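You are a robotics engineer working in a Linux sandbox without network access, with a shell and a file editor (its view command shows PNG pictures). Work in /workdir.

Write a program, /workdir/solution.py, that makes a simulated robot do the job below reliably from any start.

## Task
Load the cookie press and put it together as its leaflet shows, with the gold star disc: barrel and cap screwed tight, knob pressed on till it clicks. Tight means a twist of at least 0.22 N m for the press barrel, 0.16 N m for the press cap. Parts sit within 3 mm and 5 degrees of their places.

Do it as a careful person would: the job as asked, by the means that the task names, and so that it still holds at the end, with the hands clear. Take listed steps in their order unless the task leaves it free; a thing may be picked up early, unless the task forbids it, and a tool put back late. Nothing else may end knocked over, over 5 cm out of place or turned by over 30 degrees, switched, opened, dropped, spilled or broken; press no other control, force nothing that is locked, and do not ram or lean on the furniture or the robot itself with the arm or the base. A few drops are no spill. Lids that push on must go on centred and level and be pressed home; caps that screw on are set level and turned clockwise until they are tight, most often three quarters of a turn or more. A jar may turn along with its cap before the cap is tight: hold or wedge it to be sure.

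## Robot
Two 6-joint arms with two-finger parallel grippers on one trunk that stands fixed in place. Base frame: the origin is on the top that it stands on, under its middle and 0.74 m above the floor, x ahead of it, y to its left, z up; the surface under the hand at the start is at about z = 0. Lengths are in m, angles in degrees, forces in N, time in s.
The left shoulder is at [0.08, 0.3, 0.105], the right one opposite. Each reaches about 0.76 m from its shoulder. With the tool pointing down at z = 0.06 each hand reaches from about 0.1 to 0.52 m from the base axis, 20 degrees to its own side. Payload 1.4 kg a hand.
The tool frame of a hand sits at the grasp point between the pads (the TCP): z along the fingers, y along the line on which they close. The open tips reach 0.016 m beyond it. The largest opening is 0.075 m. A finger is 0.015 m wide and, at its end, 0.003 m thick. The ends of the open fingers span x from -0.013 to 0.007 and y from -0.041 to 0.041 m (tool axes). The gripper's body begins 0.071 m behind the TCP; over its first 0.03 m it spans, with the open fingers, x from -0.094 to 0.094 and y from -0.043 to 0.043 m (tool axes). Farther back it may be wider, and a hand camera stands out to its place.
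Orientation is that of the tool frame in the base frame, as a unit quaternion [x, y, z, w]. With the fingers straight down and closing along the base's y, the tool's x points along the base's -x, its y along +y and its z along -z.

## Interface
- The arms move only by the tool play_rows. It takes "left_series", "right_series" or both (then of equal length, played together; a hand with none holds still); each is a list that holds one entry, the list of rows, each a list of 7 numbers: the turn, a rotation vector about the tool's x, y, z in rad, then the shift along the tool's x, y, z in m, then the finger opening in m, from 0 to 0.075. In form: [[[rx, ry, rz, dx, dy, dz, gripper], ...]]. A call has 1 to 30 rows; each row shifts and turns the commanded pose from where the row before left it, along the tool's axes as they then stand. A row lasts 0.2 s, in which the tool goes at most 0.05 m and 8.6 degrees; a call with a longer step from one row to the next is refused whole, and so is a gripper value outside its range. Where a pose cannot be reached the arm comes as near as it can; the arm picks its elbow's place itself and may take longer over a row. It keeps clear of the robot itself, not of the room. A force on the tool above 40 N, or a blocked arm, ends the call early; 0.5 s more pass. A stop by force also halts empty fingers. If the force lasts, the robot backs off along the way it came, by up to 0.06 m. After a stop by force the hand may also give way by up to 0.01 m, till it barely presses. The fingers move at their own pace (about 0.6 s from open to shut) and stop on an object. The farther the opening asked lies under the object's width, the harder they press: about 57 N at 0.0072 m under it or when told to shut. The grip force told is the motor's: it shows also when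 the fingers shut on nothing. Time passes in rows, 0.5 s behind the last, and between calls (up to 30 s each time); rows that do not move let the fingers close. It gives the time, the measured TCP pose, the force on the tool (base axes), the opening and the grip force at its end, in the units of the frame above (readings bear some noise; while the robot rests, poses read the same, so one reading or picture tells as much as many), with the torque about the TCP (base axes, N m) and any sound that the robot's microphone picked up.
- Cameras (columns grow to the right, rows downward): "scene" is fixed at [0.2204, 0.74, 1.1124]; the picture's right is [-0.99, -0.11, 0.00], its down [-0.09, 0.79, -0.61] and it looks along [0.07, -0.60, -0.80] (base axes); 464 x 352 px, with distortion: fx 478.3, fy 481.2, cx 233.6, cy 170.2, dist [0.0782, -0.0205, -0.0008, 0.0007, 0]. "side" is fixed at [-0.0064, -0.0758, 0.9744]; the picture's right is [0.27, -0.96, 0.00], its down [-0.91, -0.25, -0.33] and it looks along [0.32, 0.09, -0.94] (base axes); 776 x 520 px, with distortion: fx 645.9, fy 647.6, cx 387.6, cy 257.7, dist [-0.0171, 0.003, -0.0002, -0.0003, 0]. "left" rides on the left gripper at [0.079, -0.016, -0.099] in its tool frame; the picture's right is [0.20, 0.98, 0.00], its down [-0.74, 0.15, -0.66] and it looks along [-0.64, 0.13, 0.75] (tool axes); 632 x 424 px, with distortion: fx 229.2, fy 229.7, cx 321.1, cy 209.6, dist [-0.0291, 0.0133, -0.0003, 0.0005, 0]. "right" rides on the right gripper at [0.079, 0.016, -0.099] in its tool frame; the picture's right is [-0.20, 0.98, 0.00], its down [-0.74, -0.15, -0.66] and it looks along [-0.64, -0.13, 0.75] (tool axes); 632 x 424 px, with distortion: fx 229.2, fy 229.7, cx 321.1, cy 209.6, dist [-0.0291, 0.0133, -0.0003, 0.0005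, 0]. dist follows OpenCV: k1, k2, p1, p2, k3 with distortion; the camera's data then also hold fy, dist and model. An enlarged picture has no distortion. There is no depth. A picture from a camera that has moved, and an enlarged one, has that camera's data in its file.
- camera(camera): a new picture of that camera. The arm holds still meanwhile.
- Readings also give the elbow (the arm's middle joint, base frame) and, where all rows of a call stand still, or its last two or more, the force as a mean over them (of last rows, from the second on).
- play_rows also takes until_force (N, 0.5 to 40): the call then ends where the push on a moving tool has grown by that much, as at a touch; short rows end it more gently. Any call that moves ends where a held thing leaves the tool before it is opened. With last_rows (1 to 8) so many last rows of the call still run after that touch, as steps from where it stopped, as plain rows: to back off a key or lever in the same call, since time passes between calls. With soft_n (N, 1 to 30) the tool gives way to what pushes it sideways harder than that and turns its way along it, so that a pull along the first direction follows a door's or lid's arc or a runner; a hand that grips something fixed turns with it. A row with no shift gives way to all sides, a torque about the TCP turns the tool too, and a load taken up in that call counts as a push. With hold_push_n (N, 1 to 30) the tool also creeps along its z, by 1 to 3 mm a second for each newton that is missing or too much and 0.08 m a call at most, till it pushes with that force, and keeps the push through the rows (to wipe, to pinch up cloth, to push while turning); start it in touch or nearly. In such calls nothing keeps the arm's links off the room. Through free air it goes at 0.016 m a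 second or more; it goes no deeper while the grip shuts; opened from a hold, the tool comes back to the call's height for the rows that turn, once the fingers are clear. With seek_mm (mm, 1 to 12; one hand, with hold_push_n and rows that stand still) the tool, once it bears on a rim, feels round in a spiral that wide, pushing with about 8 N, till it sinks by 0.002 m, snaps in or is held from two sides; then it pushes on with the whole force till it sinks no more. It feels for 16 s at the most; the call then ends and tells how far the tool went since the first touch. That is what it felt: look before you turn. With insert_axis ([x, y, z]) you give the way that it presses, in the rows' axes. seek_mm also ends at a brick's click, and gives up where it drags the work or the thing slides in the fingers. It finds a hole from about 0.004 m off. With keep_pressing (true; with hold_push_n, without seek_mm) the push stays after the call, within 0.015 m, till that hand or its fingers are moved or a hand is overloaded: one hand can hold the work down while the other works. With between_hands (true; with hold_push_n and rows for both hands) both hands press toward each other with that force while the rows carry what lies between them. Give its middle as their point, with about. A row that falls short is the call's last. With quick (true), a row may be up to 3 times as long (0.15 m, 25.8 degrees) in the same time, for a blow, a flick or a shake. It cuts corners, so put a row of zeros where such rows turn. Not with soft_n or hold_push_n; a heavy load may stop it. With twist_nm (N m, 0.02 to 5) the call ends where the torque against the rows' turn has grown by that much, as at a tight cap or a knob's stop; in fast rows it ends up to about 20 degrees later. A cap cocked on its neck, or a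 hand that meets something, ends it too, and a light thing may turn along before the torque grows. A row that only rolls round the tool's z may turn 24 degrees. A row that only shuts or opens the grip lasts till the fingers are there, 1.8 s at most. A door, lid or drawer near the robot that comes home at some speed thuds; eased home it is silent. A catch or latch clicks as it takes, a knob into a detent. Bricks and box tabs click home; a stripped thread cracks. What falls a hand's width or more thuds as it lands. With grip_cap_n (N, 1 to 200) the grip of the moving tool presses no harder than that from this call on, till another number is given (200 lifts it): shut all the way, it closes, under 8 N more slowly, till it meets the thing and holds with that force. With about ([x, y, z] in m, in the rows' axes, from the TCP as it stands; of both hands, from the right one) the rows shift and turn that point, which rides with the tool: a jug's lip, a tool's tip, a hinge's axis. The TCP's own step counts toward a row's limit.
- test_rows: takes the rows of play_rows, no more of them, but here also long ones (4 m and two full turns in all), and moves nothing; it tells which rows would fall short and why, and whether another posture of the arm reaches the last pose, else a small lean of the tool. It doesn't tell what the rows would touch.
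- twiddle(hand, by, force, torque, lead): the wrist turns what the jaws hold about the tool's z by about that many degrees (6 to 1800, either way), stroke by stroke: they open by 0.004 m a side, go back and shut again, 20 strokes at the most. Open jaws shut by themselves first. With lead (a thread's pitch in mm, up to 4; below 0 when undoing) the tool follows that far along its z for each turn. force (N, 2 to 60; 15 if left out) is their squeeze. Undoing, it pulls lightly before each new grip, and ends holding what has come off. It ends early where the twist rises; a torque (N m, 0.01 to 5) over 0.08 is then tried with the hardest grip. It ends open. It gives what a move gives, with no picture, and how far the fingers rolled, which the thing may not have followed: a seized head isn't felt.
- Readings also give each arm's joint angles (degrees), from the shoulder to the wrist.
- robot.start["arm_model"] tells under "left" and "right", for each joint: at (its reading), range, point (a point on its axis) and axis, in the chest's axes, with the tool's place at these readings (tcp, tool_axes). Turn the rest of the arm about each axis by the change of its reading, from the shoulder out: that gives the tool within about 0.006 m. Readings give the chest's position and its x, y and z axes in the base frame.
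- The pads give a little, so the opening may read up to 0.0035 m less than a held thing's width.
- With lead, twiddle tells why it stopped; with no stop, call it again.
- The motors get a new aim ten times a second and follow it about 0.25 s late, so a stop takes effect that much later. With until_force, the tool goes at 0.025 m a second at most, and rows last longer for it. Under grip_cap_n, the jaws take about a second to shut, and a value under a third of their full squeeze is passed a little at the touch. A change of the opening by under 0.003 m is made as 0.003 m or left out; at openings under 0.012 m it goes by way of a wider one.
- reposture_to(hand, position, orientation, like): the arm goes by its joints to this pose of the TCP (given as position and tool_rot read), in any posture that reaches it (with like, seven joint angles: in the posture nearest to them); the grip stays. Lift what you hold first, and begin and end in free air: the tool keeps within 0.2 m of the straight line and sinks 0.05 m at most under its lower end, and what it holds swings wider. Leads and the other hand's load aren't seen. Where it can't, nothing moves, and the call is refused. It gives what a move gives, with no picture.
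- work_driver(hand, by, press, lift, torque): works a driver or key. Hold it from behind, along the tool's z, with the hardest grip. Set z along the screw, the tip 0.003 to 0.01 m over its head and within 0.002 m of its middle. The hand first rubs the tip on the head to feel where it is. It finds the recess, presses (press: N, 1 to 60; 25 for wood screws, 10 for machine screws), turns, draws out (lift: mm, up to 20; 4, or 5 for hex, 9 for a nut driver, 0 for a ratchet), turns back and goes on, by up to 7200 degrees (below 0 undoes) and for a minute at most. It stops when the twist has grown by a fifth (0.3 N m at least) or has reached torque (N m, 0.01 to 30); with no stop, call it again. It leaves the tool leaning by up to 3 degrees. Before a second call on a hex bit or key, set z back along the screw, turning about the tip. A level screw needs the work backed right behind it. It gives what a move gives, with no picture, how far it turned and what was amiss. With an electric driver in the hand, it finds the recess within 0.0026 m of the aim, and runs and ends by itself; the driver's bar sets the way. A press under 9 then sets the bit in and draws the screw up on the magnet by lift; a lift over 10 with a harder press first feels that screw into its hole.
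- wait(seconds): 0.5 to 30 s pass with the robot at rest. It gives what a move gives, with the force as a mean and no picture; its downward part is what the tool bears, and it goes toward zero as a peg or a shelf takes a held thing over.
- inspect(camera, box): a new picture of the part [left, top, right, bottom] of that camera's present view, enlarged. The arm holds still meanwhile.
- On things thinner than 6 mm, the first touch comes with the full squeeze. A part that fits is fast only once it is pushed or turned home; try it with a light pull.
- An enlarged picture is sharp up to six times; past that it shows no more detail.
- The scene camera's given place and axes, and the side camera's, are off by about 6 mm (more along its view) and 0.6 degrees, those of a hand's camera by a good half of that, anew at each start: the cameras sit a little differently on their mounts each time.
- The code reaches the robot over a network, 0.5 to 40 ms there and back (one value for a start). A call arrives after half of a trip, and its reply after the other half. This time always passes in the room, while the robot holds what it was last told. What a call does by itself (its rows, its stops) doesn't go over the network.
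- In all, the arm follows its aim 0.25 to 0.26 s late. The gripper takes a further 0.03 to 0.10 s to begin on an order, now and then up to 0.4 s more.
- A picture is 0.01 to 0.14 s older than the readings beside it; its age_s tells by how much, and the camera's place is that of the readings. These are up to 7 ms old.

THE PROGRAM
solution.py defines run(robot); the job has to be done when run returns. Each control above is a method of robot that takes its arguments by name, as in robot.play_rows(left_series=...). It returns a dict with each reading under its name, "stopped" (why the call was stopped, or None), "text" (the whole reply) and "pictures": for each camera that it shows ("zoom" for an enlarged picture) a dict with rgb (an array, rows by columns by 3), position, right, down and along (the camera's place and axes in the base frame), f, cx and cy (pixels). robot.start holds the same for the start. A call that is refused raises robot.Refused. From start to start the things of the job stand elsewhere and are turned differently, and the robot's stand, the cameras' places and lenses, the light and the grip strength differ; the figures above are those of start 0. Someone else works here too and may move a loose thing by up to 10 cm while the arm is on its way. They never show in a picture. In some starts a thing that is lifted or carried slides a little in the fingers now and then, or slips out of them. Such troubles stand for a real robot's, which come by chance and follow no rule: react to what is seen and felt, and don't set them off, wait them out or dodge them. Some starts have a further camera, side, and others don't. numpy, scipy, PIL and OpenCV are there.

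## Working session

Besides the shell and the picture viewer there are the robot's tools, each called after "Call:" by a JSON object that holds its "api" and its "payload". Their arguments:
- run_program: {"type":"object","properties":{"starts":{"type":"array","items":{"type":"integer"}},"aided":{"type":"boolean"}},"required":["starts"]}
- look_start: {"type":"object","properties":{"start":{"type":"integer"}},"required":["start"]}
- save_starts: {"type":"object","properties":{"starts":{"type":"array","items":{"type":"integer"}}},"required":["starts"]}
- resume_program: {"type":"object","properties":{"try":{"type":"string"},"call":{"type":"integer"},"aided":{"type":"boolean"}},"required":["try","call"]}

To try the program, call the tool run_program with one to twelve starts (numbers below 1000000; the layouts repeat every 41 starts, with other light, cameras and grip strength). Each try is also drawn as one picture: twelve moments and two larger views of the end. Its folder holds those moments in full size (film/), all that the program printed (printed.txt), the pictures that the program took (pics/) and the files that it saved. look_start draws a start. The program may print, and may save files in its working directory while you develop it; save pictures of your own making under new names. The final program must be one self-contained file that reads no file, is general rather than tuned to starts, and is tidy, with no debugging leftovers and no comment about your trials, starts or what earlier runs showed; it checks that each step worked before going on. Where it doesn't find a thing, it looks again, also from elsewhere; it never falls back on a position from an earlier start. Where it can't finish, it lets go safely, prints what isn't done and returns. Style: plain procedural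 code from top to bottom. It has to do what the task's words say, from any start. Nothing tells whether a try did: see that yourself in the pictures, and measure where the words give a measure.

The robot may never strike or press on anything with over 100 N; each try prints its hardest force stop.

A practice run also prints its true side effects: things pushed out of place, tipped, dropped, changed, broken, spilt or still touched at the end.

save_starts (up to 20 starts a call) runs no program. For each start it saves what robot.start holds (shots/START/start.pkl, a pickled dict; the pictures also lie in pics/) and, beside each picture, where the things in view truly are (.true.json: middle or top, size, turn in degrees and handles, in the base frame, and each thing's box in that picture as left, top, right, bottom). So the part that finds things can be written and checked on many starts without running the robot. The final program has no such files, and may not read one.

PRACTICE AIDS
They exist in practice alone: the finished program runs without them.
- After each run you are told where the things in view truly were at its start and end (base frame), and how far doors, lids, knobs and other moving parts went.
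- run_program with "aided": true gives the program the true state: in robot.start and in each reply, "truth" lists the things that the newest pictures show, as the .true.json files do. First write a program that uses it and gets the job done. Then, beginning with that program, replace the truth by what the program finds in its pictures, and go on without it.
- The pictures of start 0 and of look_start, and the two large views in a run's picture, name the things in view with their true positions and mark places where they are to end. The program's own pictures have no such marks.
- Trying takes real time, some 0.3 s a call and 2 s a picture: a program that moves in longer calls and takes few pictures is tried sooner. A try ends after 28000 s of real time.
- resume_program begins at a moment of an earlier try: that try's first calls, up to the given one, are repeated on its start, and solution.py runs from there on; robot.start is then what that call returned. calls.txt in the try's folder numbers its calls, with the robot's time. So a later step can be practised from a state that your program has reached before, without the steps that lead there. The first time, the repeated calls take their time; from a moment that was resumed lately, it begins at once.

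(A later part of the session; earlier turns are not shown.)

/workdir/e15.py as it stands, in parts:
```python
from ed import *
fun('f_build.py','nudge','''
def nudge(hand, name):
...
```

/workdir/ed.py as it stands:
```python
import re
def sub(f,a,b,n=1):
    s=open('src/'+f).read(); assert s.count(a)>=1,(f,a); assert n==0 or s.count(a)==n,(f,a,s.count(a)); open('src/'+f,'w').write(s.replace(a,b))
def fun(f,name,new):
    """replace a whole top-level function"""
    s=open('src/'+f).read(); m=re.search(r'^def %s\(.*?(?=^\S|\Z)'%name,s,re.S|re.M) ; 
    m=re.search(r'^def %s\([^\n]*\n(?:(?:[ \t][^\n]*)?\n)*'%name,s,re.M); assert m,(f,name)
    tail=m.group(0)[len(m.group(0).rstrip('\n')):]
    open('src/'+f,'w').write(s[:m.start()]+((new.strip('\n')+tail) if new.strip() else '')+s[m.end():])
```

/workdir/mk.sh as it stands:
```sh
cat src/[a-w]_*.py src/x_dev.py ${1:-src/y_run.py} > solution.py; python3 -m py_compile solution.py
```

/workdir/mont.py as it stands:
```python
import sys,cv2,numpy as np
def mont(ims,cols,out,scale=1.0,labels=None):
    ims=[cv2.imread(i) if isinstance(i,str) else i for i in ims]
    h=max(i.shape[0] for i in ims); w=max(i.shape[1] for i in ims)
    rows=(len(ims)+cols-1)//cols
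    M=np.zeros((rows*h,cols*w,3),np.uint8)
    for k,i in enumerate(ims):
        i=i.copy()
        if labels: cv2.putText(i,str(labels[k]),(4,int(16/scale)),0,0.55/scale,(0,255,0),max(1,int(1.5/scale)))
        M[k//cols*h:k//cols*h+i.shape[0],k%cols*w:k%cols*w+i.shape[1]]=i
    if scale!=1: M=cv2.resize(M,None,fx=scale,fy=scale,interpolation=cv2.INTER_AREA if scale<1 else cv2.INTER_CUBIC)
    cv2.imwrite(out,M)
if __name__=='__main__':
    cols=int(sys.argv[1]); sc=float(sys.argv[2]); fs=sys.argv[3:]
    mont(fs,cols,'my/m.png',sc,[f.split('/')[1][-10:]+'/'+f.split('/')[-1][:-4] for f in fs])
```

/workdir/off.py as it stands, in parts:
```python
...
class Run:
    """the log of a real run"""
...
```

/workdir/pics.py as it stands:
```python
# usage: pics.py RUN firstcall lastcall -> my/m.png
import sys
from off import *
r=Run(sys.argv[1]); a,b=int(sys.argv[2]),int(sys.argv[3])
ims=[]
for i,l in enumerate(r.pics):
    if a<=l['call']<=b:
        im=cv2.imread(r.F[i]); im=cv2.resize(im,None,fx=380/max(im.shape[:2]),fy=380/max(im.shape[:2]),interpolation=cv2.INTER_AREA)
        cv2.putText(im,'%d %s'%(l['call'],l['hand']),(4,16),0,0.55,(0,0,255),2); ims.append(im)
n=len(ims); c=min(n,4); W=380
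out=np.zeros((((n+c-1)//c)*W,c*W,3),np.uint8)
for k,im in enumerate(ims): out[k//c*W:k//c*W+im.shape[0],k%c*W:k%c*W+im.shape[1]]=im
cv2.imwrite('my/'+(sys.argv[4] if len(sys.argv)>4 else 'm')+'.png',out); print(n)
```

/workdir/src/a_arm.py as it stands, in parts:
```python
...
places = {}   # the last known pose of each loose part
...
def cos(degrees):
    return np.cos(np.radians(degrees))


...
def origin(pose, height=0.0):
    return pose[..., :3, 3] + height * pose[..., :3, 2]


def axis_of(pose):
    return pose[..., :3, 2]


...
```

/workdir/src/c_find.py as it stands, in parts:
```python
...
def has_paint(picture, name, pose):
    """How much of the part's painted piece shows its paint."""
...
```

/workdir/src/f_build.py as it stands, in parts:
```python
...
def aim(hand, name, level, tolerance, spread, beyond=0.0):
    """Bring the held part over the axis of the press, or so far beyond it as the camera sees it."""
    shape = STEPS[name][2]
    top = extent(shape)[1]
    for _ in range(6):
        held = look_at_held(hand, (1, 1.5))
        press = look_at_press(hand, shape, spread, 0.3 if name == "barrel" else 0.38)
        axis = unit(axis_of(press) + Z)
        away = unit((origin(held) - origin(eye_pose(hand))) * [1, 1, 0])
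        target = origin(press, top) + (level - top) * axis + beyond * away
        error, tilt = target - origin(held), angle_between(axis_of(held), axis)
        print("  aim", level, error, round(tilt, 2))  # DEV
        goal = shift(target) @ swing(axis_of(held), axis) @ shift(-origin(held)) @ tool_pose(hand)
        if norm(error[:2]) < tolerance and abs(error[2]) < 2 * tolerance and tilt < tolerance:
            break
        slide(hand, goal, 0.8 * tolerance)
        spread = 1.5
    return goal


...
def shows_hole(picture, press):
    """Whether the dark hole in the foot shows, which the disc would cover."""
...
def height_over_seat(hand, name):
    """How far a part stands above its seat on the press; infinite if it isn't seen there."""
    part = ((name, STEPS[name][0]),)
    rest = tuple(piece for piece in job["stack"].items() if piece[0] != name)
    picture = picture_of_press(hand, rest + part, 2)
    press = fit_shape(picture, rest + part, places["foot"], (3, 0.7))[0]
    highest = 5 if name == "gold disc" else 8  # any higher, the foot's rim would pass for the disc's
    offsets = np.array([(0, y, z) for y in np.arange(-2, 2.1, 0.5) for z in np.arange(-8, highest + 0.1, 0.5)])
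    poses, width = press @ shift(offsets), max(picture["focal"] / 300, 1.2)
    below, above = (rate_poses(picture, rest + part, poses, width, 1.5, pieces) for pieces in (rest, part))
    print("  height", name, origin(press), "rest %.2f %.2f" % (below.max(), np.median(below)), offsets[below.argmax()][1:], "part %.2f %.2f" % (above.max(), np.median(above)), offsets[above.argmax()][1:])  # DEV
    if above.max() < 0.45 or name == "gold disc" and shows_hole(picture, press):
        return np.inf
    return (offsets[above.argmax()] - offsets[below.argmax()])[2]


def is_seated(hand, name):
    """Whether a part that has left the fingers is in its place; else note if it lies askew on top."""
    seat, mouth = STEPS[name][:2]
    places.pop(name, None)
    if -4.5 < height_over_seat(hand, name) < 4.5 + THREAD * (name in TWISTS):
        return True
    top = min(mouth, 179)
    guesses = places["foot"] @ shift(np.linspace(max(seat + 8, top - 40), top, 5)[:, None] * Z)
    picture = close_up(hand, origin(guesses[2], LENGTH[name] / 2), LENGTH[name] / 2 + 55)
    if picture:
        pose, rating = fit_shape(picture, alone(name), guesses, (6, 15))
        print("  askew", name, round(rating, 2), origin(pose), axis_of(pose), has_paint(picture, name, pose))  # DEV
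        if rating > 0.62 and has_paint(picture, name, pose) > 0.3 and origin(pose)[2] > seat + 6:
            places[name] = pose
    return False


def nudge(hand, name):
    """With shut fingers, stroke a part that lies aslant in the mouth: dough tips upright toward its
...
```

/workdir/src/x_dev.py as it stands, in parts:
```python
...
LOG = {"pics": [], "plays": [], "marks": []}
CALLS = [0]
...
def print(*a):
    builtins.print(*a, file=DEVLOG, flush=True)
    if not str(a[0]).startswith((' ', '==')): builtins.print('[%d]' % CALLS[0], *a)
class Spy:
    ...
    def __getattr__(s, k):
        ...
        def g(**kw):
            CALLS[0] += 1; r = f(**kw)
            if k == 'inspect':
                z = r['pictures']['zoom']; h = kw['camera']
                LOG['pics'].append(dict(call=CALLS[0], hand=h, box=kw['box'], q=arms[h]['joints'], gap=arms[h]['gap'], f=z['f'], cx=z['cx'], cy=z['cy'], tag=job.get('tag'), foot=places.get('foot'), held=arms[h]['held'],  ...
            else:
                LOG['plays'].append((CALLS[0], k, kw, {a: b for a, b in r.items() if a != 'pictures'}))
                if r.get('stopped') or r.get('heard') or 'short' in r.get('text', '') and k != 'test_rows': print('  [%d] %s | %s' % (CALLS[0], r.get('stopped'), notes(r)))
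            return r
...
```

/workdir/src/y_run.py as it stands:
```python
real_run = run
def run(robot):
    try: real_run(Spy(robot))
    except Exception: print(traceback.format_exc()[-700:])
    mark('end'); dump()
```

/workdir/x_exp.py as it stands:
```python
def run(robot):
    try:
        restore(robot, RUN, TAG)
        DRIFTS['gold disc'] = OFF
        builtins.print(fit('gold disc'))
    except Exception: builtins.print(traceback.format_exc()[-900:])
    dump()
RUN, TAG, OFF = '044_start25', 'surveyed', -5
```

```bash
cd /workdir && cat > e16.py <<'EOF'
from ed import *
sub('f_build.py','''        if rating > 0.62 and has_paint(picture, name, pose) > 0.3 and origin(pose)[2] > seat + 6:
            places[name] = pose
''','''        if name == "gold disc":  # it mirrors the room, so its slant has to tell and not its paint
            is_askew = rating > 0.55 and abs(axis_of(pose)[2]) < cos(17)
        else:
            is_askew = rating > 0.6 and has_paint(picture, name, pose) > 0.25 and origin(pose)[2] > seat + 6
        if is_askew:
            places[name] = pose
''')
sub('f_build.py','''    if above.max() < 0.45 or name == "gold disc" and shows_hole(picture, press):''','''    if above.max() < 0.45 or name == "gold disc" and (above.max() < 0.6 or shows_hole(picture, press)):''')
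EOF
python3 e16.py; sh mk.sh x_exp.py
```

```text
(no output)
```

Call:
{"api": "resume_program", "payload": {"try": "044_start25", "call": 128}}

```text
start 25: the program ran to its end; ended at 758 s after 388 calls; force stops 0; side effects: none; picture: runs/055_start25/film.png
truly, at the start (base frame, m): cookie press foot middle [0.394, -0.061, 0.017], turned -75.0 degrees; gold star disc middle [0.355, 0.08, 0.02], turned -90.0 degrees; brown dough round middle [0.235, 0.22, 0.017], turned 41.0 degrees; cream dough round middle [0.355, 0.16, 0.022], turned -90.0 degrees; pink dough round middle [0.492, 0.212, 0.017], turned 7.0 degrees; press plunger middle [0.511, -0.378, 0.042], turned 68.0 degrees; orange stop collar middle [0.309, -0.313, 0.017], turned 151.0 degrees; press barrel middle [0.417, -0.344, 0.035], turned -89.0 degrees; press cap middle [0.312, -0.231, 0.018], turned -145.0 degrees; plunger knob middle [0.279, -0.047, 0.015], turned 178.0 degrees; press parts board middle [0.355, -0.28, 0.005], turned -90.0 degrees; dough board middle [0.355, 0.12, 0.009], turned -90.0 degrees; black cross disc middle [0.437, 0.08, 0.02], turned -90.0 degrees; silver sun disc middle [0.273, 0.08, 0.02], turned -90.0 degrees; cookie press leaflet middle [0.621, -0.09, 0.133], turned -92.0 degrees
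truly, at the end (base frame, m): cookie press foot middle [0.394, -0.061, 0.017], turned -75.0 degrees; gold star disc middle [0.397, -0.06, 0.029], turned -100.0 degrees; brown dough round middle [0.235, 0.22, 0.017], turned 41.0 degrees; cream dough round middle [0.355, 0.16, 0.022], turned -90.0 degrees; pink dough round middle [0.492, 0.212, 0.017], turned 7.0 degrees; press plunger middle [0.511, -0.378, 0.042], turned 68.0 degrees; orange stop collar middle [0.309, -0.313, 0.017], turned 151.0 degrees; press barrel middle [0.417, -0.344, 0.035], turned -89.0 degrees; press cap middle [0.312, -0.231, 0.018], turned -145.0 degrees; plunger knob middle [0.279, -0.047, 0.015], turned 178.0 degrees; press parts board middle [0.355, -0.28, 0.005], turned -90.0 degrees; dough board middle [0.355, 0.12, 0.009], turned -90.0 degrees; silver sun disc middle [0.273, 0.08, 0.02], turned -90.0 degrees; black cross disc middle [0.437, 0.08, 0.02], turned -90.0 degrees
[241] trouble: the gold disc is not in its seat
[298] trouble: the gold disc is nowhere to be seen
[353] trouble: the gold disc is nowhere to be seen
[404] trouble: the gold disc is nowhere to be seen
[461] trouble: the gold disc is nowhere to be seen
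[514] trouble: the gold disc is nowhere to be seen
False
```

```bash
cd /workdir && cat runs/055_start25/dev.txt | cut -c1-150 | sed -n '10,50p'; python3 pics.py 055_start25 170 255
```

```text
  aim 48 [ 0.41  1.51 -0.57] 0.27
  press foot 0.77 [395.35 -59.88   0.33] [-0.42  0.1 ]
  aim 39.10648440408309 [ 4.82  3.87 -9.45] 0.26
  press foot 0.77 [395.03 -59.61  -0.07] [-0.37  0.09]
  aim 39.10648440408309 [ 0.04  0.13 -0.58] 0.11
  lower 1.4 [ 0.54 -0.09 -1.46] [ 0.47  0.66 -1.96 -0.   -0.02 -0.02] 2.0
  height gold disc [396.02 -61.08  -0.03] rest 0.79 0.38 [0. 0.] part 0.28 0.17 [-2. -7.]
  askew gold disc 0.63 [399.87 -59.65  26.44] [-0.39 -0.21  0.9 ] 0.1861987
  lower 12.0 [ 1.43  1.13 -5.59] [ 0.94  0.39 -3.17  0.03  0.01  0.06] 0.0
  nudged [-3.62 -0.4  -7.01] [-0.02 -0.18 -1.6   0.02 -0.    0.01]
  height gold disc [395.38 -59.75  -0.16] rest 0.79 0.39 [0. 0.] part 0.28 0.18 [1. 5.]
  askew gold disc 0.64 [397.66 -58.91  27.65] [-0.38 -0.19  0.9 ] 0.12170551
  lower 12.0 [ 0.97  0.98 -7.22] [ 0.66  0.43 -2.3   0.   -0.02 -0.04] 0.0
  nudged [ -5.23  -2.7  -10.21] [-0.2   0.08 -0.7  -0.03 -0.03 -0.06]
  height gold disc [395.98 -60.98  -0.11] rest 0.79 0.38 [0. 0.] part 0.28 0.19 [0.5 5. ]
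  askew gold disc 0.64 [400.33 -58.87  26.02] [-0.74 -0.49  0.46] 0.15059549
  lower 12.0 [ 0.69  0.75 -9.3 ] [ 0.36  0.12 -1.49 -0.01  0.06  0.04] 0.0
  nudged [ -6.29  -4.11 -13.15] [-0.12 -0.12  0.1   0.04 -0.05  0.02]
  height gold disc [395.75 -60.89  -0.32] rest 0.78 0.38 [0. 0.] part 0.27 0.17 [1.5 5. ]
  askew gold disc 0.65 [399.52 -59.21  25.85] [-0.43 -0.18  0.89] 0.15533184
  lower 12.0 [-0.33  0.88 -5.69] [ 1.08  0.59 -3.24  0.01  0.02  0.02] 0.0
  nudged [-2.83 -0.57 -6.49] [-0.14  0.1  -1.8  -0.   -0.04 -0.03]
  height gold disc [395.53 -60.36  -0.06] rest 0.79 0.38 [0. 0.] part 0.27 0.18 [0.5 5. ]
  askew gold disc 0.62 [397.46 -59.73  28.73] [-0.3  -0.15  0.94] 0.2505266
trouble: the gold disc is not in its seat
  press foot 0.65 [395.34 -60.37  -0.31] [-0.39  0.09]
  plan gold disc ('right', [35.0, 15.0, 108.0, 28.0, 6.0, 30.0], 10, 8) 4.5 0
  see gold disc 0.48 [ 1.2   0.87 -1.  ] 1.2
  see gold disc 0.42 [ 1.44  0.43 -0.81] 1.5
trouble: the gold disc is nowhere to be seen
  plan gold disc ('right', [37.0, 16.0, 107.0, 27.0, 3.0, 2.0], 10, 8) 4.6 0
  see gold disc 0.47 [ 0.74  0.5  -0.56] 1.8
trouble: the gold disc is nowhere to be seen
  plan gold disc ('right', [37.0, 16.0, 107.0, 27.0, 3.0, 2.0], 10, 8) 4.9 0
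  see gold disc 0.47 [ 0.07 -0.98  0.38] 2.3
trouble: the gold disc is nowhere to be seen
  plan gold disc ('right', [37.0, 16.0, 107.0, 27.0, 3.0, 2.0], 10, 8) 4.5 0
  see gold disc 0.48 [ 1.25  0.3  -0.33] 1.7
trouble: the gold disc is nowhere to be seen
  plan gold disc ('right', [38.0, 11.0, 116.0, 17.0, 10.0, 21.0], 17, 9) 4.6 0
  see gold disc 0.4 [ 0.74  0.31 -0.61] 2.0
14
```

View /workdir/my/m.png

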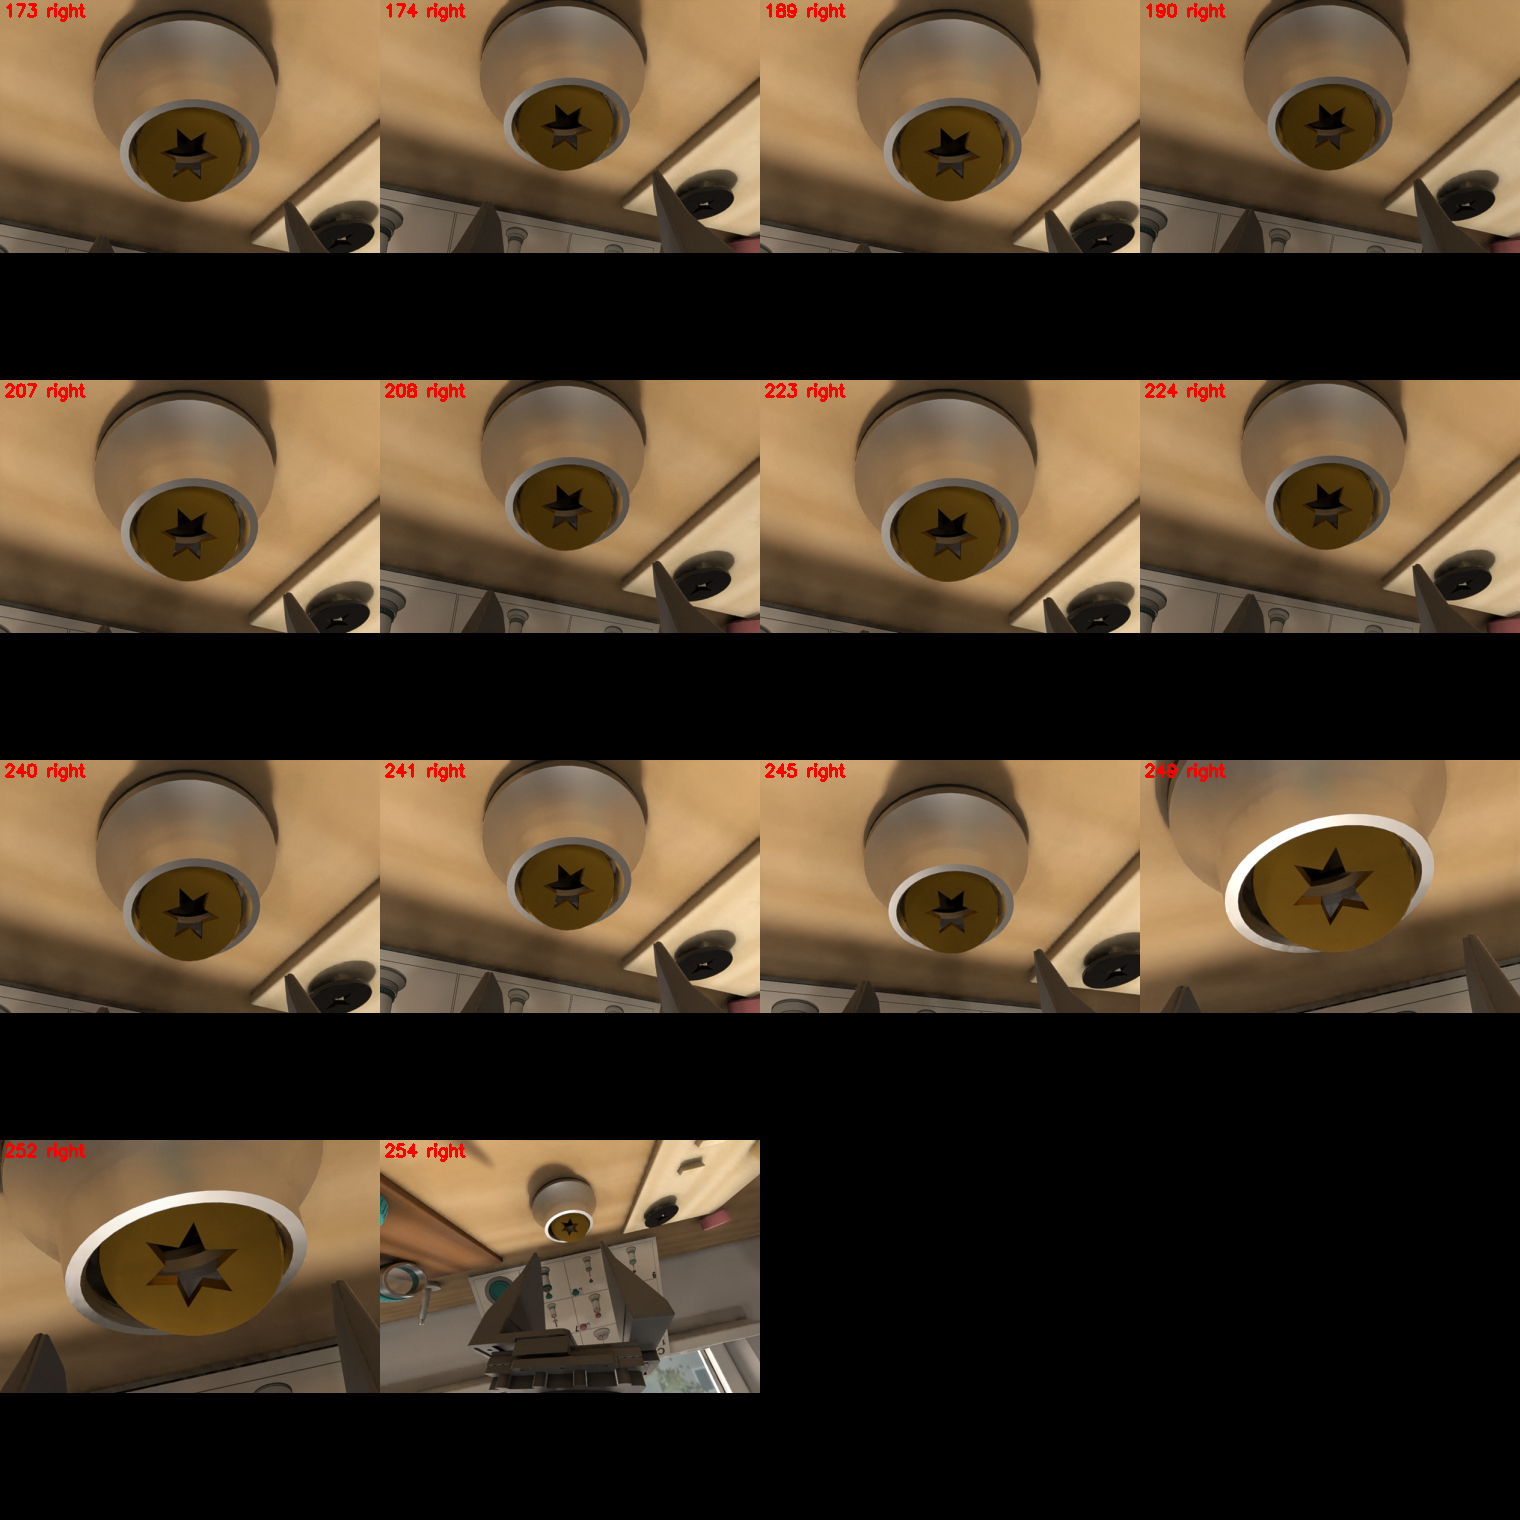

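```bash
cd /workdir && cat > e17.py <<'EOF'
from ed import *
sub('x_dev.py',"by=[f.name","truth=r.get('truth'), by=[f.name")
sub('f_build.py','''        print("  aim", level, error, round(tilt, 2))  # DEV
''','''        print("  aim", level, error, round(tilt, 2)); LOG.setdefault("aims", []).append((CALLS[0], name, level, held, press, axis, away, top))  # DEV
''')
EOF
python3 e17.py; sh mk.sh
```

```text
(no output)
```

Call:
{"api": "run_program", "payload": {"starts": [66,68,70,41,43,46], "aided": true}}

```text
start 66: the program ran to its end; ended at 1065 s after 981 calls; force stops 0; side effects: none; picture: runs/056_start66/film.png
truly, at the start (base frame, m): cookie press foot middle [0.394, -0.061, 0.017], turned -75.0 degrees; gold star disc middle [0.355, 0.08, 0.02], turned -90.0 degrees; brown dough round middle [0.235, 0.22, 0.017], turned 41.0 degrees; cream dough round middle [0.355, 0.16, 0.022], turned -90.0 degrees; pink dough round middle [0.492, 0.212, 0.017], turned 7.0 degrees; press plunger middle [0.511, -0.378, 0.042], turned 68.0 degrees; orange stop collar middle [0.309, -0.313, 0.017], turned 151.0 degrees; press barrel middle [0.417, -0.344, 0.035], turned -89.0 degrees; press cap middle [0.312, -0.231, 0.018], turned -145.0 degrees; plunger knob middle [0.279, -0.047, 0.015], turned 178.0 degrees; press parts board middle [0.355, -0.28, 0.005], turned -90.0 degrees; dough board middle [0.355, 0.12, 0.009], turned -90.0 degrees; black cross disc middle [0.437, 0.08, 0.02], turned -90.0 degrees; silver sun disc middle [0.273, 0.08, 0.02], turned -90.0 degrees; cookie press leaflet middle [0.621, -0.09, 0.133], turned -92.0 degrees
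truly, at the end (base frame, m): cookie press foot middle [0.353, -0.118, 0.017], turned -108.0 degrees; gold star disc middle [0.353, -0.116, 0.022], turned -107.0 degrees; brown dough round middle [0.352, -0.117, 0.036], turned -74.0 degrees; cream dough round middle [0.353, -0.117, 0.06], turned -130.0 degrees; pink dough round middle [0.352, -0.117, 0.084], turned -79.0 degrees; press plunger middle [0.353, -0.118, 0.137], turned 105.0 degrees; orange stop collar middle [0.352, -0.118, 0.142], turned -162.0 degrees; press barrel middle [0.353, -0.118, 0.076], turned -43.0 degrees; press cap middle [0.353, -0.118, 0.127], turned 61.0 degrees; plunger knob middle [0.353, -0.118, 0.183], turned 108.0 degrees; press parts board middle [0.355, -0.28, 0.005], turned -90.0 degrees; dough board middle [0.355, 0.12, 0.009], turned -90.0 degrees; silver sun disc middle [0.273, 0.08, 0.02], turned -90.0 degrees; black cross disc middle [0.437, 0.08, 0.02], turned -90.0 degrees
[153] trouble: the press is not where it was
[170] trouble: the press is not where it was
[981] the cookie press is loaded and put together

start 68: the program ran to its end; ended at 775 s after 598 calls; force stops 0; side effects: none; picture: runs/056_start68/film.png
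truly, at the start (base frame, m): cookie press foot middle [0.342, -0.05, 0.017], turned -55.0 degrees; gold star disc middle [0.292, 0.121, 0.02], turned -91.0 degrees; brown dough round middle [0.233, 0.262, 0.017], turned 171.0 degrees; cream dough round middle [0.331, 0.205, 0.022], turned 27.0 degrees; pink dough round middle [0.304, 0.288, 0.012], turned -84.0 degrees; press plunger middle [0.454, -0.296, 0.042], turned -106.0 degrees; orange stop collar middle [0.3, -0.28, 0.017], turned -90.0 degrees; press barrel middle [0.215, -0.097, 0.029], turned 96.0 degrees; press cap middle [0.349, -0.194, 0.018], turned -135.0 degrees; plunger knob middle [0.207, -0.339, 0.015], turned 43.0 degrees; press parts board middle [0.305, -0.23, 0.005], turned -90.0 degrees; black cross disc middle [0.374, 0.12, 0.02], turned -91.0 degrees; dough board middle [0.293, 0.161, 0.009], turned -91.0 degrees; silver sun disc middle [0.21, 0.122, 0.02], turned -91.0 degrees; cookie press leaflet middle [0.559, -0.006, 0.133], turned -87.0 degrees
truly, at the end (base frame, m): cookie press foot middle [0.346, -0.046, 0.017], turned -74.0 degrees; gold star disc middle [0.346, -0.045, 0.022], turned -110.0 degrees; brown dough round middle [0.233, 0.262, 0.017], turned 171.0 degrees; cream dough round middle [0.331, 0.205, 0.022], turned 27.0 degrees; pink dough round middle [0.304, 0.288, 0.012], turned -84.0 degrees; press plunger middle [0.454, -0.296, 0.042], turned -106.0 degrees; orange stop collar middle [0.3, -0.28, 0.017], turned -90.0 degrees; press barrel middle [0.346, -0.046, 0.076], turned -130.0 degrees; press cap middle [0.349, -0.194, 0.018], turned -135.0 degrees; plunger knob middle [0.207, -0.339, 0.015], turned 43.0 degrees; press parts board middle [0.305,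 -0.23, 0.005], turned -90.0 degrees; dough board middle [0.293, 0.161, 0.009], turned -91.0 degrees; silver sun disc middle [0.21, 0.122, 0.02], turned -91.0 degrees; black cross disc middle [0.374, 0.12, 0.02], turned -91.0 degrees
[404] trouble: the brown dough is nowhere to be seen
[443] trouble: the brown dough is nowhere to be seen
[481] trouble: the brown dough is nowhere to be seen
[517] trouble: the brown dough is nowhere to be seen
[558] trouble: the brown dough is nowhere to be seen
[594] trouble: the brown dough is nowhere to be seen
[598] not done: brown dough, cream dough, pink dough, plunger, cap, collar, knob

start 70: the program ran to its end; ended at 936 s after 895 calls; force stops 0; side effects: none; picture: runs/056_start70/film.png
truly, at the start (base frame, m): cookie press foot middle [0.324, -0.06, 0.017], turned -57.0 degrees; gold star disc middle [0.341, 0.07, 0.02], turned -92.0 degrees; brown dough round middle [0.206, 0.148, 0.018], turned -114.0 degrees; cream dough round middle [0.344, 0.15, 0.022], turned -92.0 degrees; pink dough round middle [0.279, 0.225, 0.012], turned -163.0 degrees; press plunger middle [0.461, -0.389, 0.045], turned -131.0 degrees; orange stop collar middle [0.35, -0.33, 0.017], turned -90.0 degrees; press barrel middle [0.183, -0.169, 0.026], turned 56.0 degrees; press cap middle [0.35, -0.245, 0.018], turned -90.0 degrees; plunger knob middle [0.285, -0.167, 0.015], turned -44.0 degrees; press parts board middle [0.355, -0.28, 0.005], turned -90.0 degrees; dough board middle [0.343, 0.11, 0.009], turned -92.0 degrees; black cross disc middle [0.423, 0.067, 0.02], turned -92.0 degrees; cookie press leaflet middle [0.607, -0.105, 0.133], turned -87.0 degrees; silver sun disc middle [0.259, 0.073, 0.02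], turned -92.0 degrees
truly, at the end (base frame, m): cookie press foot middle [0.323, -0.053, 0.017], turned -108.0 degrees; gold star disc middle [0.325, -0.053, 0.022], turned -151.0 degrees; brown dough round middle [0.323, -0.054, 0.036], turned -135.0 degrees; cream dough round middle [0.323, -0.054, 0.06], turned -143.0 degrees; pink dough round middle [0.324, -0.054, 0.084], turned 147.0 degrees; press plunger middle [0.323, -0.053, 0.137], turned -55.0 degrees; orange stop collar middle [0.323, -0.053, 0.142], turned -26.0 degrees; press barrel middle [0.323, -0.053, 0.076], turned 173.0 degrees; press cap middle [0.323, -0.053, 0.127], turned 96.0 degrees; plunger knob middle [0.323, -0.053, 0.183], turned -36.0 degrees; press parts board middle [0.355, -0.28, 0.005], turned -90.0 degrees; dough board middle [0.343, 0.11, 0.009], turned -92.0 degrees; silver sun disc middle [0.259, 0.073, 0.02], turned -92.0 degrees; black cross disc middle [0.423, 0.067, 0.02], turned -92.0 degrees
[895] the cookie press is loaded and put together

start 41: the program ran to its end; ended at 1003 s after 912 calls; force stops 0; side effects: press cocoa broken; picture: runs/056_start41/film.png
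truly, at the start (base frame, m): cookie press foot middle [0.348, -0.004, 0.017], turned -41.0 degrees; gold star disc middle [0.355, 0.18, 0.02], turned -90.0 degrees; brown dough round middle [0.489, 0.265, 0.019], turned -69.0 degrees; cream dough round middle [0.387, 0.241, 0.022], turned -175.0 degrees; pink dough round middle [0.454, -0.054, 0.012], turned -29.0 degrees; press plunger middle [0.492, -0.292, 0.042], turned 124.0 degrees; orange stop collar middle [0.313, -0.225, 0.017], turned -96.0 degrees; press barrel middle [0.426, -0.222, 0.036], turned 176.0 degrees; press cap middle [0.341, -0.157, 0.018], turned 19.0 degrees; plunger knob middle [0.241, -0.082, 0.015], turned 135.0 degrees; dough board middle [0.355, 0.22, 0.009], turned -90.0 degrees; black cross disc middle [0.437, 0.18, 0.02], turned -90.0 degrees; press parts board middle [0.349, -0.182, 0.005], turned -90.0 degrees; silver sun disc middle [0.273, 0.18, 0.02], turned -90.0 degrees; cookie press leaflet middle [0.608, -0.014, 0.133], turned -92.0 degrees
truly, at the end (base frame, m): cookie press foot middle [0.352, 0.018, 0.017], turned -128.0 degrees; gold star disc middle [0.351, 0.018, 0.022], turned 127.0 degrees; brown dough round middle [0.351, 0.018, 0.036], turned -151.0 degrees; cream dough round middle [0.353, 0.018, 0.06], turned 110.0 degrees; pink dough round middle [0.351, 0.018, 0.084], turned -50.0 degrees; press plunger middle [0.352, 0.017, 0.137], turned 125.0 degrees; orange stop collar middle [0.352, 0.018, 0.142], turned -58.0 degrees; press barrel middle [0.352, 0.018, 0.076], turned -112.0 degrees; press cap middle [0.352, 0.018, 0.127], turned 170.0 degrees; plunger knob middle [0.352, 0.017, 0.183], turned 118.0 degrees; dough board middle [0.355, 0.22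, 0.009], turned -90.0 degrees; silver sun disc middle [0.273, 0.18, 0.02], turned -90.0 degrees; press parts board middle [0.349, -0.182, 0.005], turned -90.0 degrees; black cross disc middle [0.437, 0.18, 0.02], turned -90.0 degrees; yellow t-shirt middle [0.147, -0.794, 0.026], its own corners (two of the hem, then the upper outer ends) [[0.033, -0.815, 0.002], [0.114, -0.815, 0.001], [0.165, -0.737, 0.004], [0.151, -0.799, 0.027]], the middle of its top edge [0.058, -0.759, 0.004], 23% lying open
[912] the cookie press is loaded and put together

start 43: the program ran to its end; ended at 920 s after 873 calls; force stops 0; side effects: none; picture: runs/056_start43/film.png
truly, at the start (base frame, m): cookie press foot middle [0.338, 0.023, 0.017], turned 29.0 degrees; gold star disc middle [0.355, 0.18, 0.02], turned -90.0 degrees; brown dough round middle [0.278, 0.331, 0.012], turned 26.0 degrees; cream dough round middle [0.335, 0.269, 0.022], turned 82.0 degrees; pink dough round middle [0.466, 0.102, 0.012], turned -94.0 degrees; press plunger middle [0.325, -0.327, 0.042], turned -161.0 degrees; orange stop collar middle [0.35, -0.23, 0.017], turned -90.0 degrees; press barrel middle [0.451, -0.303, 0.026], turned 6.0 degrees; press cap middle [0.384, -0.142, 0.018], turned -113.0 degrees; plunger knob middle [0.18, -0.115, 0.015], turned -31.0 degrees; dough board middle [0.355, 0.22, 0.009], turned -90.0 degrees; black cross disc middle [0.437, 0.18, 0.02], turned -90.0 degrees; press parts board middle [0.355, -0.18, 0.005], turned -90.0 degrees; silver sun disc middle [0.273, 0.18, 0.02], turned -90.0 degrees; cookie press leaflet middle [0.61, 0.012, 0.133], turned -88.0 degrees
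truly, at the end (base frame, m): cookie press foot middle [0.339, 0.037, 0.017], turned -24.0 degrees; gold star disc middle [0.339, 0.037, 0.022], turned -158.0 degrees; brown dough round middle [0.339, 0.037, 0.036], turned -92.0 degrees; cream dough round middle [0.339, 0.037, 0.06], turned 21.0 degrees; pink dough round middle [0.339, 0.037, 0.084], turned -122.0 degrees; press plunger middle [0.339, 0.038, 0.137], turned -117.0 degrees; orange stop collar middle [0.339, 0.037, 0.142], turned -60.0 degrees; press barrel middle [0.339, 0.037, 0.076], turned -167.0 degrees; press cap middle [0.339, 0.037, 0.127], turned 64.0 degrees; plunger knob middle [0.339, 0.038, 0.183], turned -57.0 degrees; dough board middle [0.355, 0.22, 0.009], turned -90.0 degrees; silver sun disc middle [0.273, 0.18, 0.02], turned -90.0 degrees; press parts board middle [0.355, -0.18, 0.005], turned -90.0 degrees; black cross disc middle [0.437, 0.18, 0.02], turned -90.0 degrees; yellow t-shirt middle [0.147, -0.794, 0.026], its own corners (two of the hem, then the upper outer ends) [[0.033, -0.815, 0.002], [0.114, -0.815, 0.001], [0.165, -0.737, 0.004], [0.151, -0.799, 0.027]], the middle of its top edge [0.058, -0.759, 0.004], 23% lying open
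[873] the cookie press is loaded and put together

start 46: the program ran to its end; ended at 1112 s after 989 calls; force stops 0; side effects: none; picture: runs/056_start46/film.png
truly, at the start (base frame, m): cookie press foot middle [0.315, -0.041, 0.017], turned 93.0 degrees; gold star disc middle [0.303, 0.124, 0.02], turned -88.0 degrees; brown dough round middle [0.4, 0.021, 0.012], turned -105.0 degrees; cream dough round middle [0.301, 0.204, 0.022], turned -88.0 degrees; pink dough round middle [0.438, 0.274, 0.012], turned 131.0 degrees; press plunger middle [0.404, -0.117, 0.045], turned -58.0 degrees; orange stop collar middle [0.3, -0.28, 0.017], turned -90.0 degrees; press barrel middle [0.418, -0.356, 0.03], turned -95.0 degrees; press cap middle [0.3, -0.195, 0.018], turned -90.0 degrees; plunger knob middle [0.144, -0.201, 0.019], turned -95.0 degrees; press parts board middle [0.305, -0.23, 0.005], turned -90.0 degrees; black cross disc middle [0.385, 0.126, 0.02], turned -88.0 degrees; dough board middle [0.302, 0.164, 0.009], turned -88.0 degrees; silver sun disc middle [0.221, 0.121, 0.02], turned -88.0 degrees; cookie press leaflet middle [0.562, -0.053, 0.133], turned -87.0 degrees
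truly, at the end (base frame, m): cookie press foot middle [0.304, -0.059, 0.017], turned -7.0 degrees; gold star disc middle [0.303, -0.059, 0.022], turned 165.0 degrees; brown dough round middle [0.304, -0.058, 0.036], turned -124.0 degrees; cream dough round middle [0.304, -0.058, 0.06], turned -135.0 degrees; pink dough round middle [0.304, -0.058, 0.084], turned 70.0 degrees; press plunger middle [0.304, -0.059, 0.137], turned -76.0 degrees; orange stop collar middle [0.304, -0.059, 0.142], turned -87.0 degrees; press barrel middle [0.304, -0.059, 0.076], turned 135.0 degrees; press cap middle [0.304, -0.059, 0.127], turned 96.0 degrees; plunger knob middle [0.304, -0.059, 0.183], turned 163.0 degrees; press parts board middle [0.305, -0.23, 0.005], turned -90.0 degrees; dough board middle [0.302, 0.164, 0.009], turned -88.0 degrees; silver sun disc middle [0.221, 0.121, 0.02], turned -88.0 degrees; black cross disc middle [0.385, 0.126, 0.02], turned -88.0 degrees
[989] the cookie press is loaded and put together
```

```bash
cd /workdir && sed -n '/== call.*barrel/,/== call.*brown/p' runs/056_start41/dev.txt | cut -c1-170; python3 - <<'EOF'
from off import *
r=Run('056_start41'); M={m[1]:m[0] for m in r.marks}; last=None
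for c,k,kw,rep in r.plays:
    if M['barrel']<c<=M['brown dough']:
        h='left' if 'left_series' in kw else 'right'; o=kw[h+'_series'][0][-1][6]*1000
        print(c,h,len(kw[h+'_series'][0]),'ask %.1f gap %.1f F %.1f dt %.1f'%(o,rep[h+'_finger_gap']*1000,rep[h+'_grasp_force'],rep['time']-last['time']),1000*np.array(rep[h+'_position']),rep[h+'_ft_force'],'!' if rep['stopped'] else '',rep.get('heard') or '')
    last=rep
EOF
```

```text
== call 376 barrel cpu 62
  plan brown dough ('left', [-2.0, 30.0, 87.0, 44.0, 8.0, -1.0], 45, 22) 2.4 0
  see brown dough 0.81 [1.76 1.56 2.21] 0.3
  see brown dough 0.82 [0.21 0.07 0.07] 0.1
  [393] stopped in row 2 (left hand): the held thing left the tool; the commanded pose is now the measured one | stopped in row 2 (left hand): the held thing left the too
  held brown dough 0.59 [14.53  0.78 23.36] [-0.7  -0.01 -0.72] was [15.13  1.44 22.42] gap 35.3
  press mouth 0.75 [343.06   8.     1.27] [ 0.27 -0.38]
  aim 143 [-0.33 -4.6  -8.13] 0.32
  press mouth 0.73 [343.02   7.99   0.78] [ 0.34 -0.38]
  aim 143 [-0.25  0.06 -1.44] 0.29
  press mouth 0.72 [343.16   7.85   0.77] [ 0.32 -0.35]
  aim 132 [ -1.44   1.08 -12.46] 0.27
  press mouth 0.65 [343.14   8.2    1.1 ] [ 0.42 -0.47]
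  aim 132 [-0.26 -0.12  0.03] 0.22
  lower 10.0 [ -0.05   0.73 -10.51] [ 0.08 -0.36 -0.31 -0.01  0.02  0.01] 1.0
  height brown dough [343.65   9.89   1.13] rest 0.59 0.30 [0. 0.] part 0.66 0.32 [-0.5 -1.5]
== call 417 brown dough cpu 67
377 right 19 ask 75.0 gap 74.5 F 0.1 dt 4.6 [ 265.6 -416.3  194.8] [-1.8, 0.9, -3.6]  
378 left 11 ask 63.6 gap 63.3 F 0.0 dt 2.8 [475.8 266.4  78.2] [-2.7, -0.1, -0.4]  
379 left 1 ask 63.6 gap 63.3 F 0.0 dt 0.8 [479.  268.   77.9] [0.4, 0.2, 0.6]  
380 left 1 ask 57.0 gap 57.4 F 0.2 dt 1.1 [478.7 267.6  78.5] [-0.7, -0.1, -0.1]  
381 left 2 ask 57.0 gap 57.4 F 0.1 dt 0.9 [478.7 267.6  78.4] [-0.8, -0.2, 0.5]  
383 left 5 ask 57.0 gap 57.4 F 0.2 dt 1.9 [485.7 266.9  62.8] [1.5, 1.4, -0.1]  
384 left 1 ask 57.0 gap 57.4 F 0.0 dt 0.8 [486.6 267.2  60.3] [-0.2, -0.2, -0.3]  
386 left 5 ask 57.0 gap 57.4 F 0.1 dt 1.8 [493.6 265.2  40.3] [0.8, 0.3, 0.6]  
387 left 1 ask 57.0 gap 57.4 F 0.2 dt 0.8 [493.6 266.4  37.1] [-5.1, -0.1, -0.6]  
388 left 1 ask 41.6 gap 41.3 F 0.1 dt 1.5 [493.4 266.2  35.9] [0.9, -0.2, -0.7]  
389 left 2 ask 41.6 gap 41.3 F 0.1 dt 1.0 [493.4 265.   35.4] [-0.3, 0.4, 0.1]  
390 left 1 ask 38.3 gap 38.5 F 0.5 dt 0.7 [493.4 265.1  35.5] [0.2, -1.2, 0.9]  
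391 left 2 ask 38.3 gap 38.5 F 0.2 dt 1.0 [493.4 265.1  35.5] [-0.1, -0.9, 0.1]  
392 left 1 ask 35.0 gap 35.3 F 2.1 dt 0.9 [493.8 265.   35.6] [1.2, 0.4, 0.3]  
393 left 2 ask 35.0 gap 35.3 F 0.1 dt 1.3 [493.6 265.2  35.3] [-0.4, 0.3, -0.1] ! 
394 left 5 ask 35.0 gap 35.3 F 0.5 dt 1.6 [492.6 266.2  75.6] [1.1, -0.6, -1.8]  
395 left 1 ask 35.0 gap 35.3 F 0.8 dt 0.7 [493.3 265.5  79.5] [-1.2, 0.1, -2.0]  
397 left 20 ask 35.0 gap 35.3 F 0.5 dt 4.9 [334.6  13.9 184. ] [2.1, -2.3, 1.5]  
400 left 1 ask 35.0 gap 35.3 F 0.4 dt 1.4 [334.2  11.  177.6] [-0.9, 0.5, 0.2]  
401 left 1 ask 35.0 gap 35.3 F 0.8 dt 0.7 [334.5   9.1 176.8] [1.3, 0.7, 0.1]  
406 left 2 ask 35.0 gap 35.3 F 0.9 dt 2.4 [333.8   9.9 164.6] [1.0, -1.8, 1.4]  
409 left 3 ask 35.0 gap 35.3 F 0.6 dt 1.8 [333.6  10.3 159. ] [0.7, -1.9, 0.4]  
410 left 2 ask 35.0 gap 35.3 F 0.5 dt 1.0 [333.3  10.  156. ] [3.1, -1.7, 2.4]  
411 left 1 ask 35.0 gap 35.3 F 0.9 dt 0.7 [333.6  10.6 154.2] [0.6, 0.2, 0.6]  
412 left 1 ask 42.0 gap 42.3 F 0.1 dt 1.0 [333.8  10.7 154. ] [0.4, -0.7, 0.2]  
413 left 2 ask 42.0 gap 42.3 F 0.0 dt 0.9 [333.8  10.7 154. ] [0.7, -0.9, 0.8]  
414 left 1 ask 57.0 gap 57.4 F 0.2 dt 1.0 [334.   10.2 154.3] [-0.2, -0.2, 0.6]  
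415 left 2 ask 57.0 gap 57.4 F 0.0 dt 0.9 [334.   10.2 154.3] [1.5, -0.8, 1.5]  
416 left 5 ask 57.0 gap 57.4 F 0.0 dt 1.6 [314.3  33.3 183.6] [0.2, -1.4, -2.1]  
```

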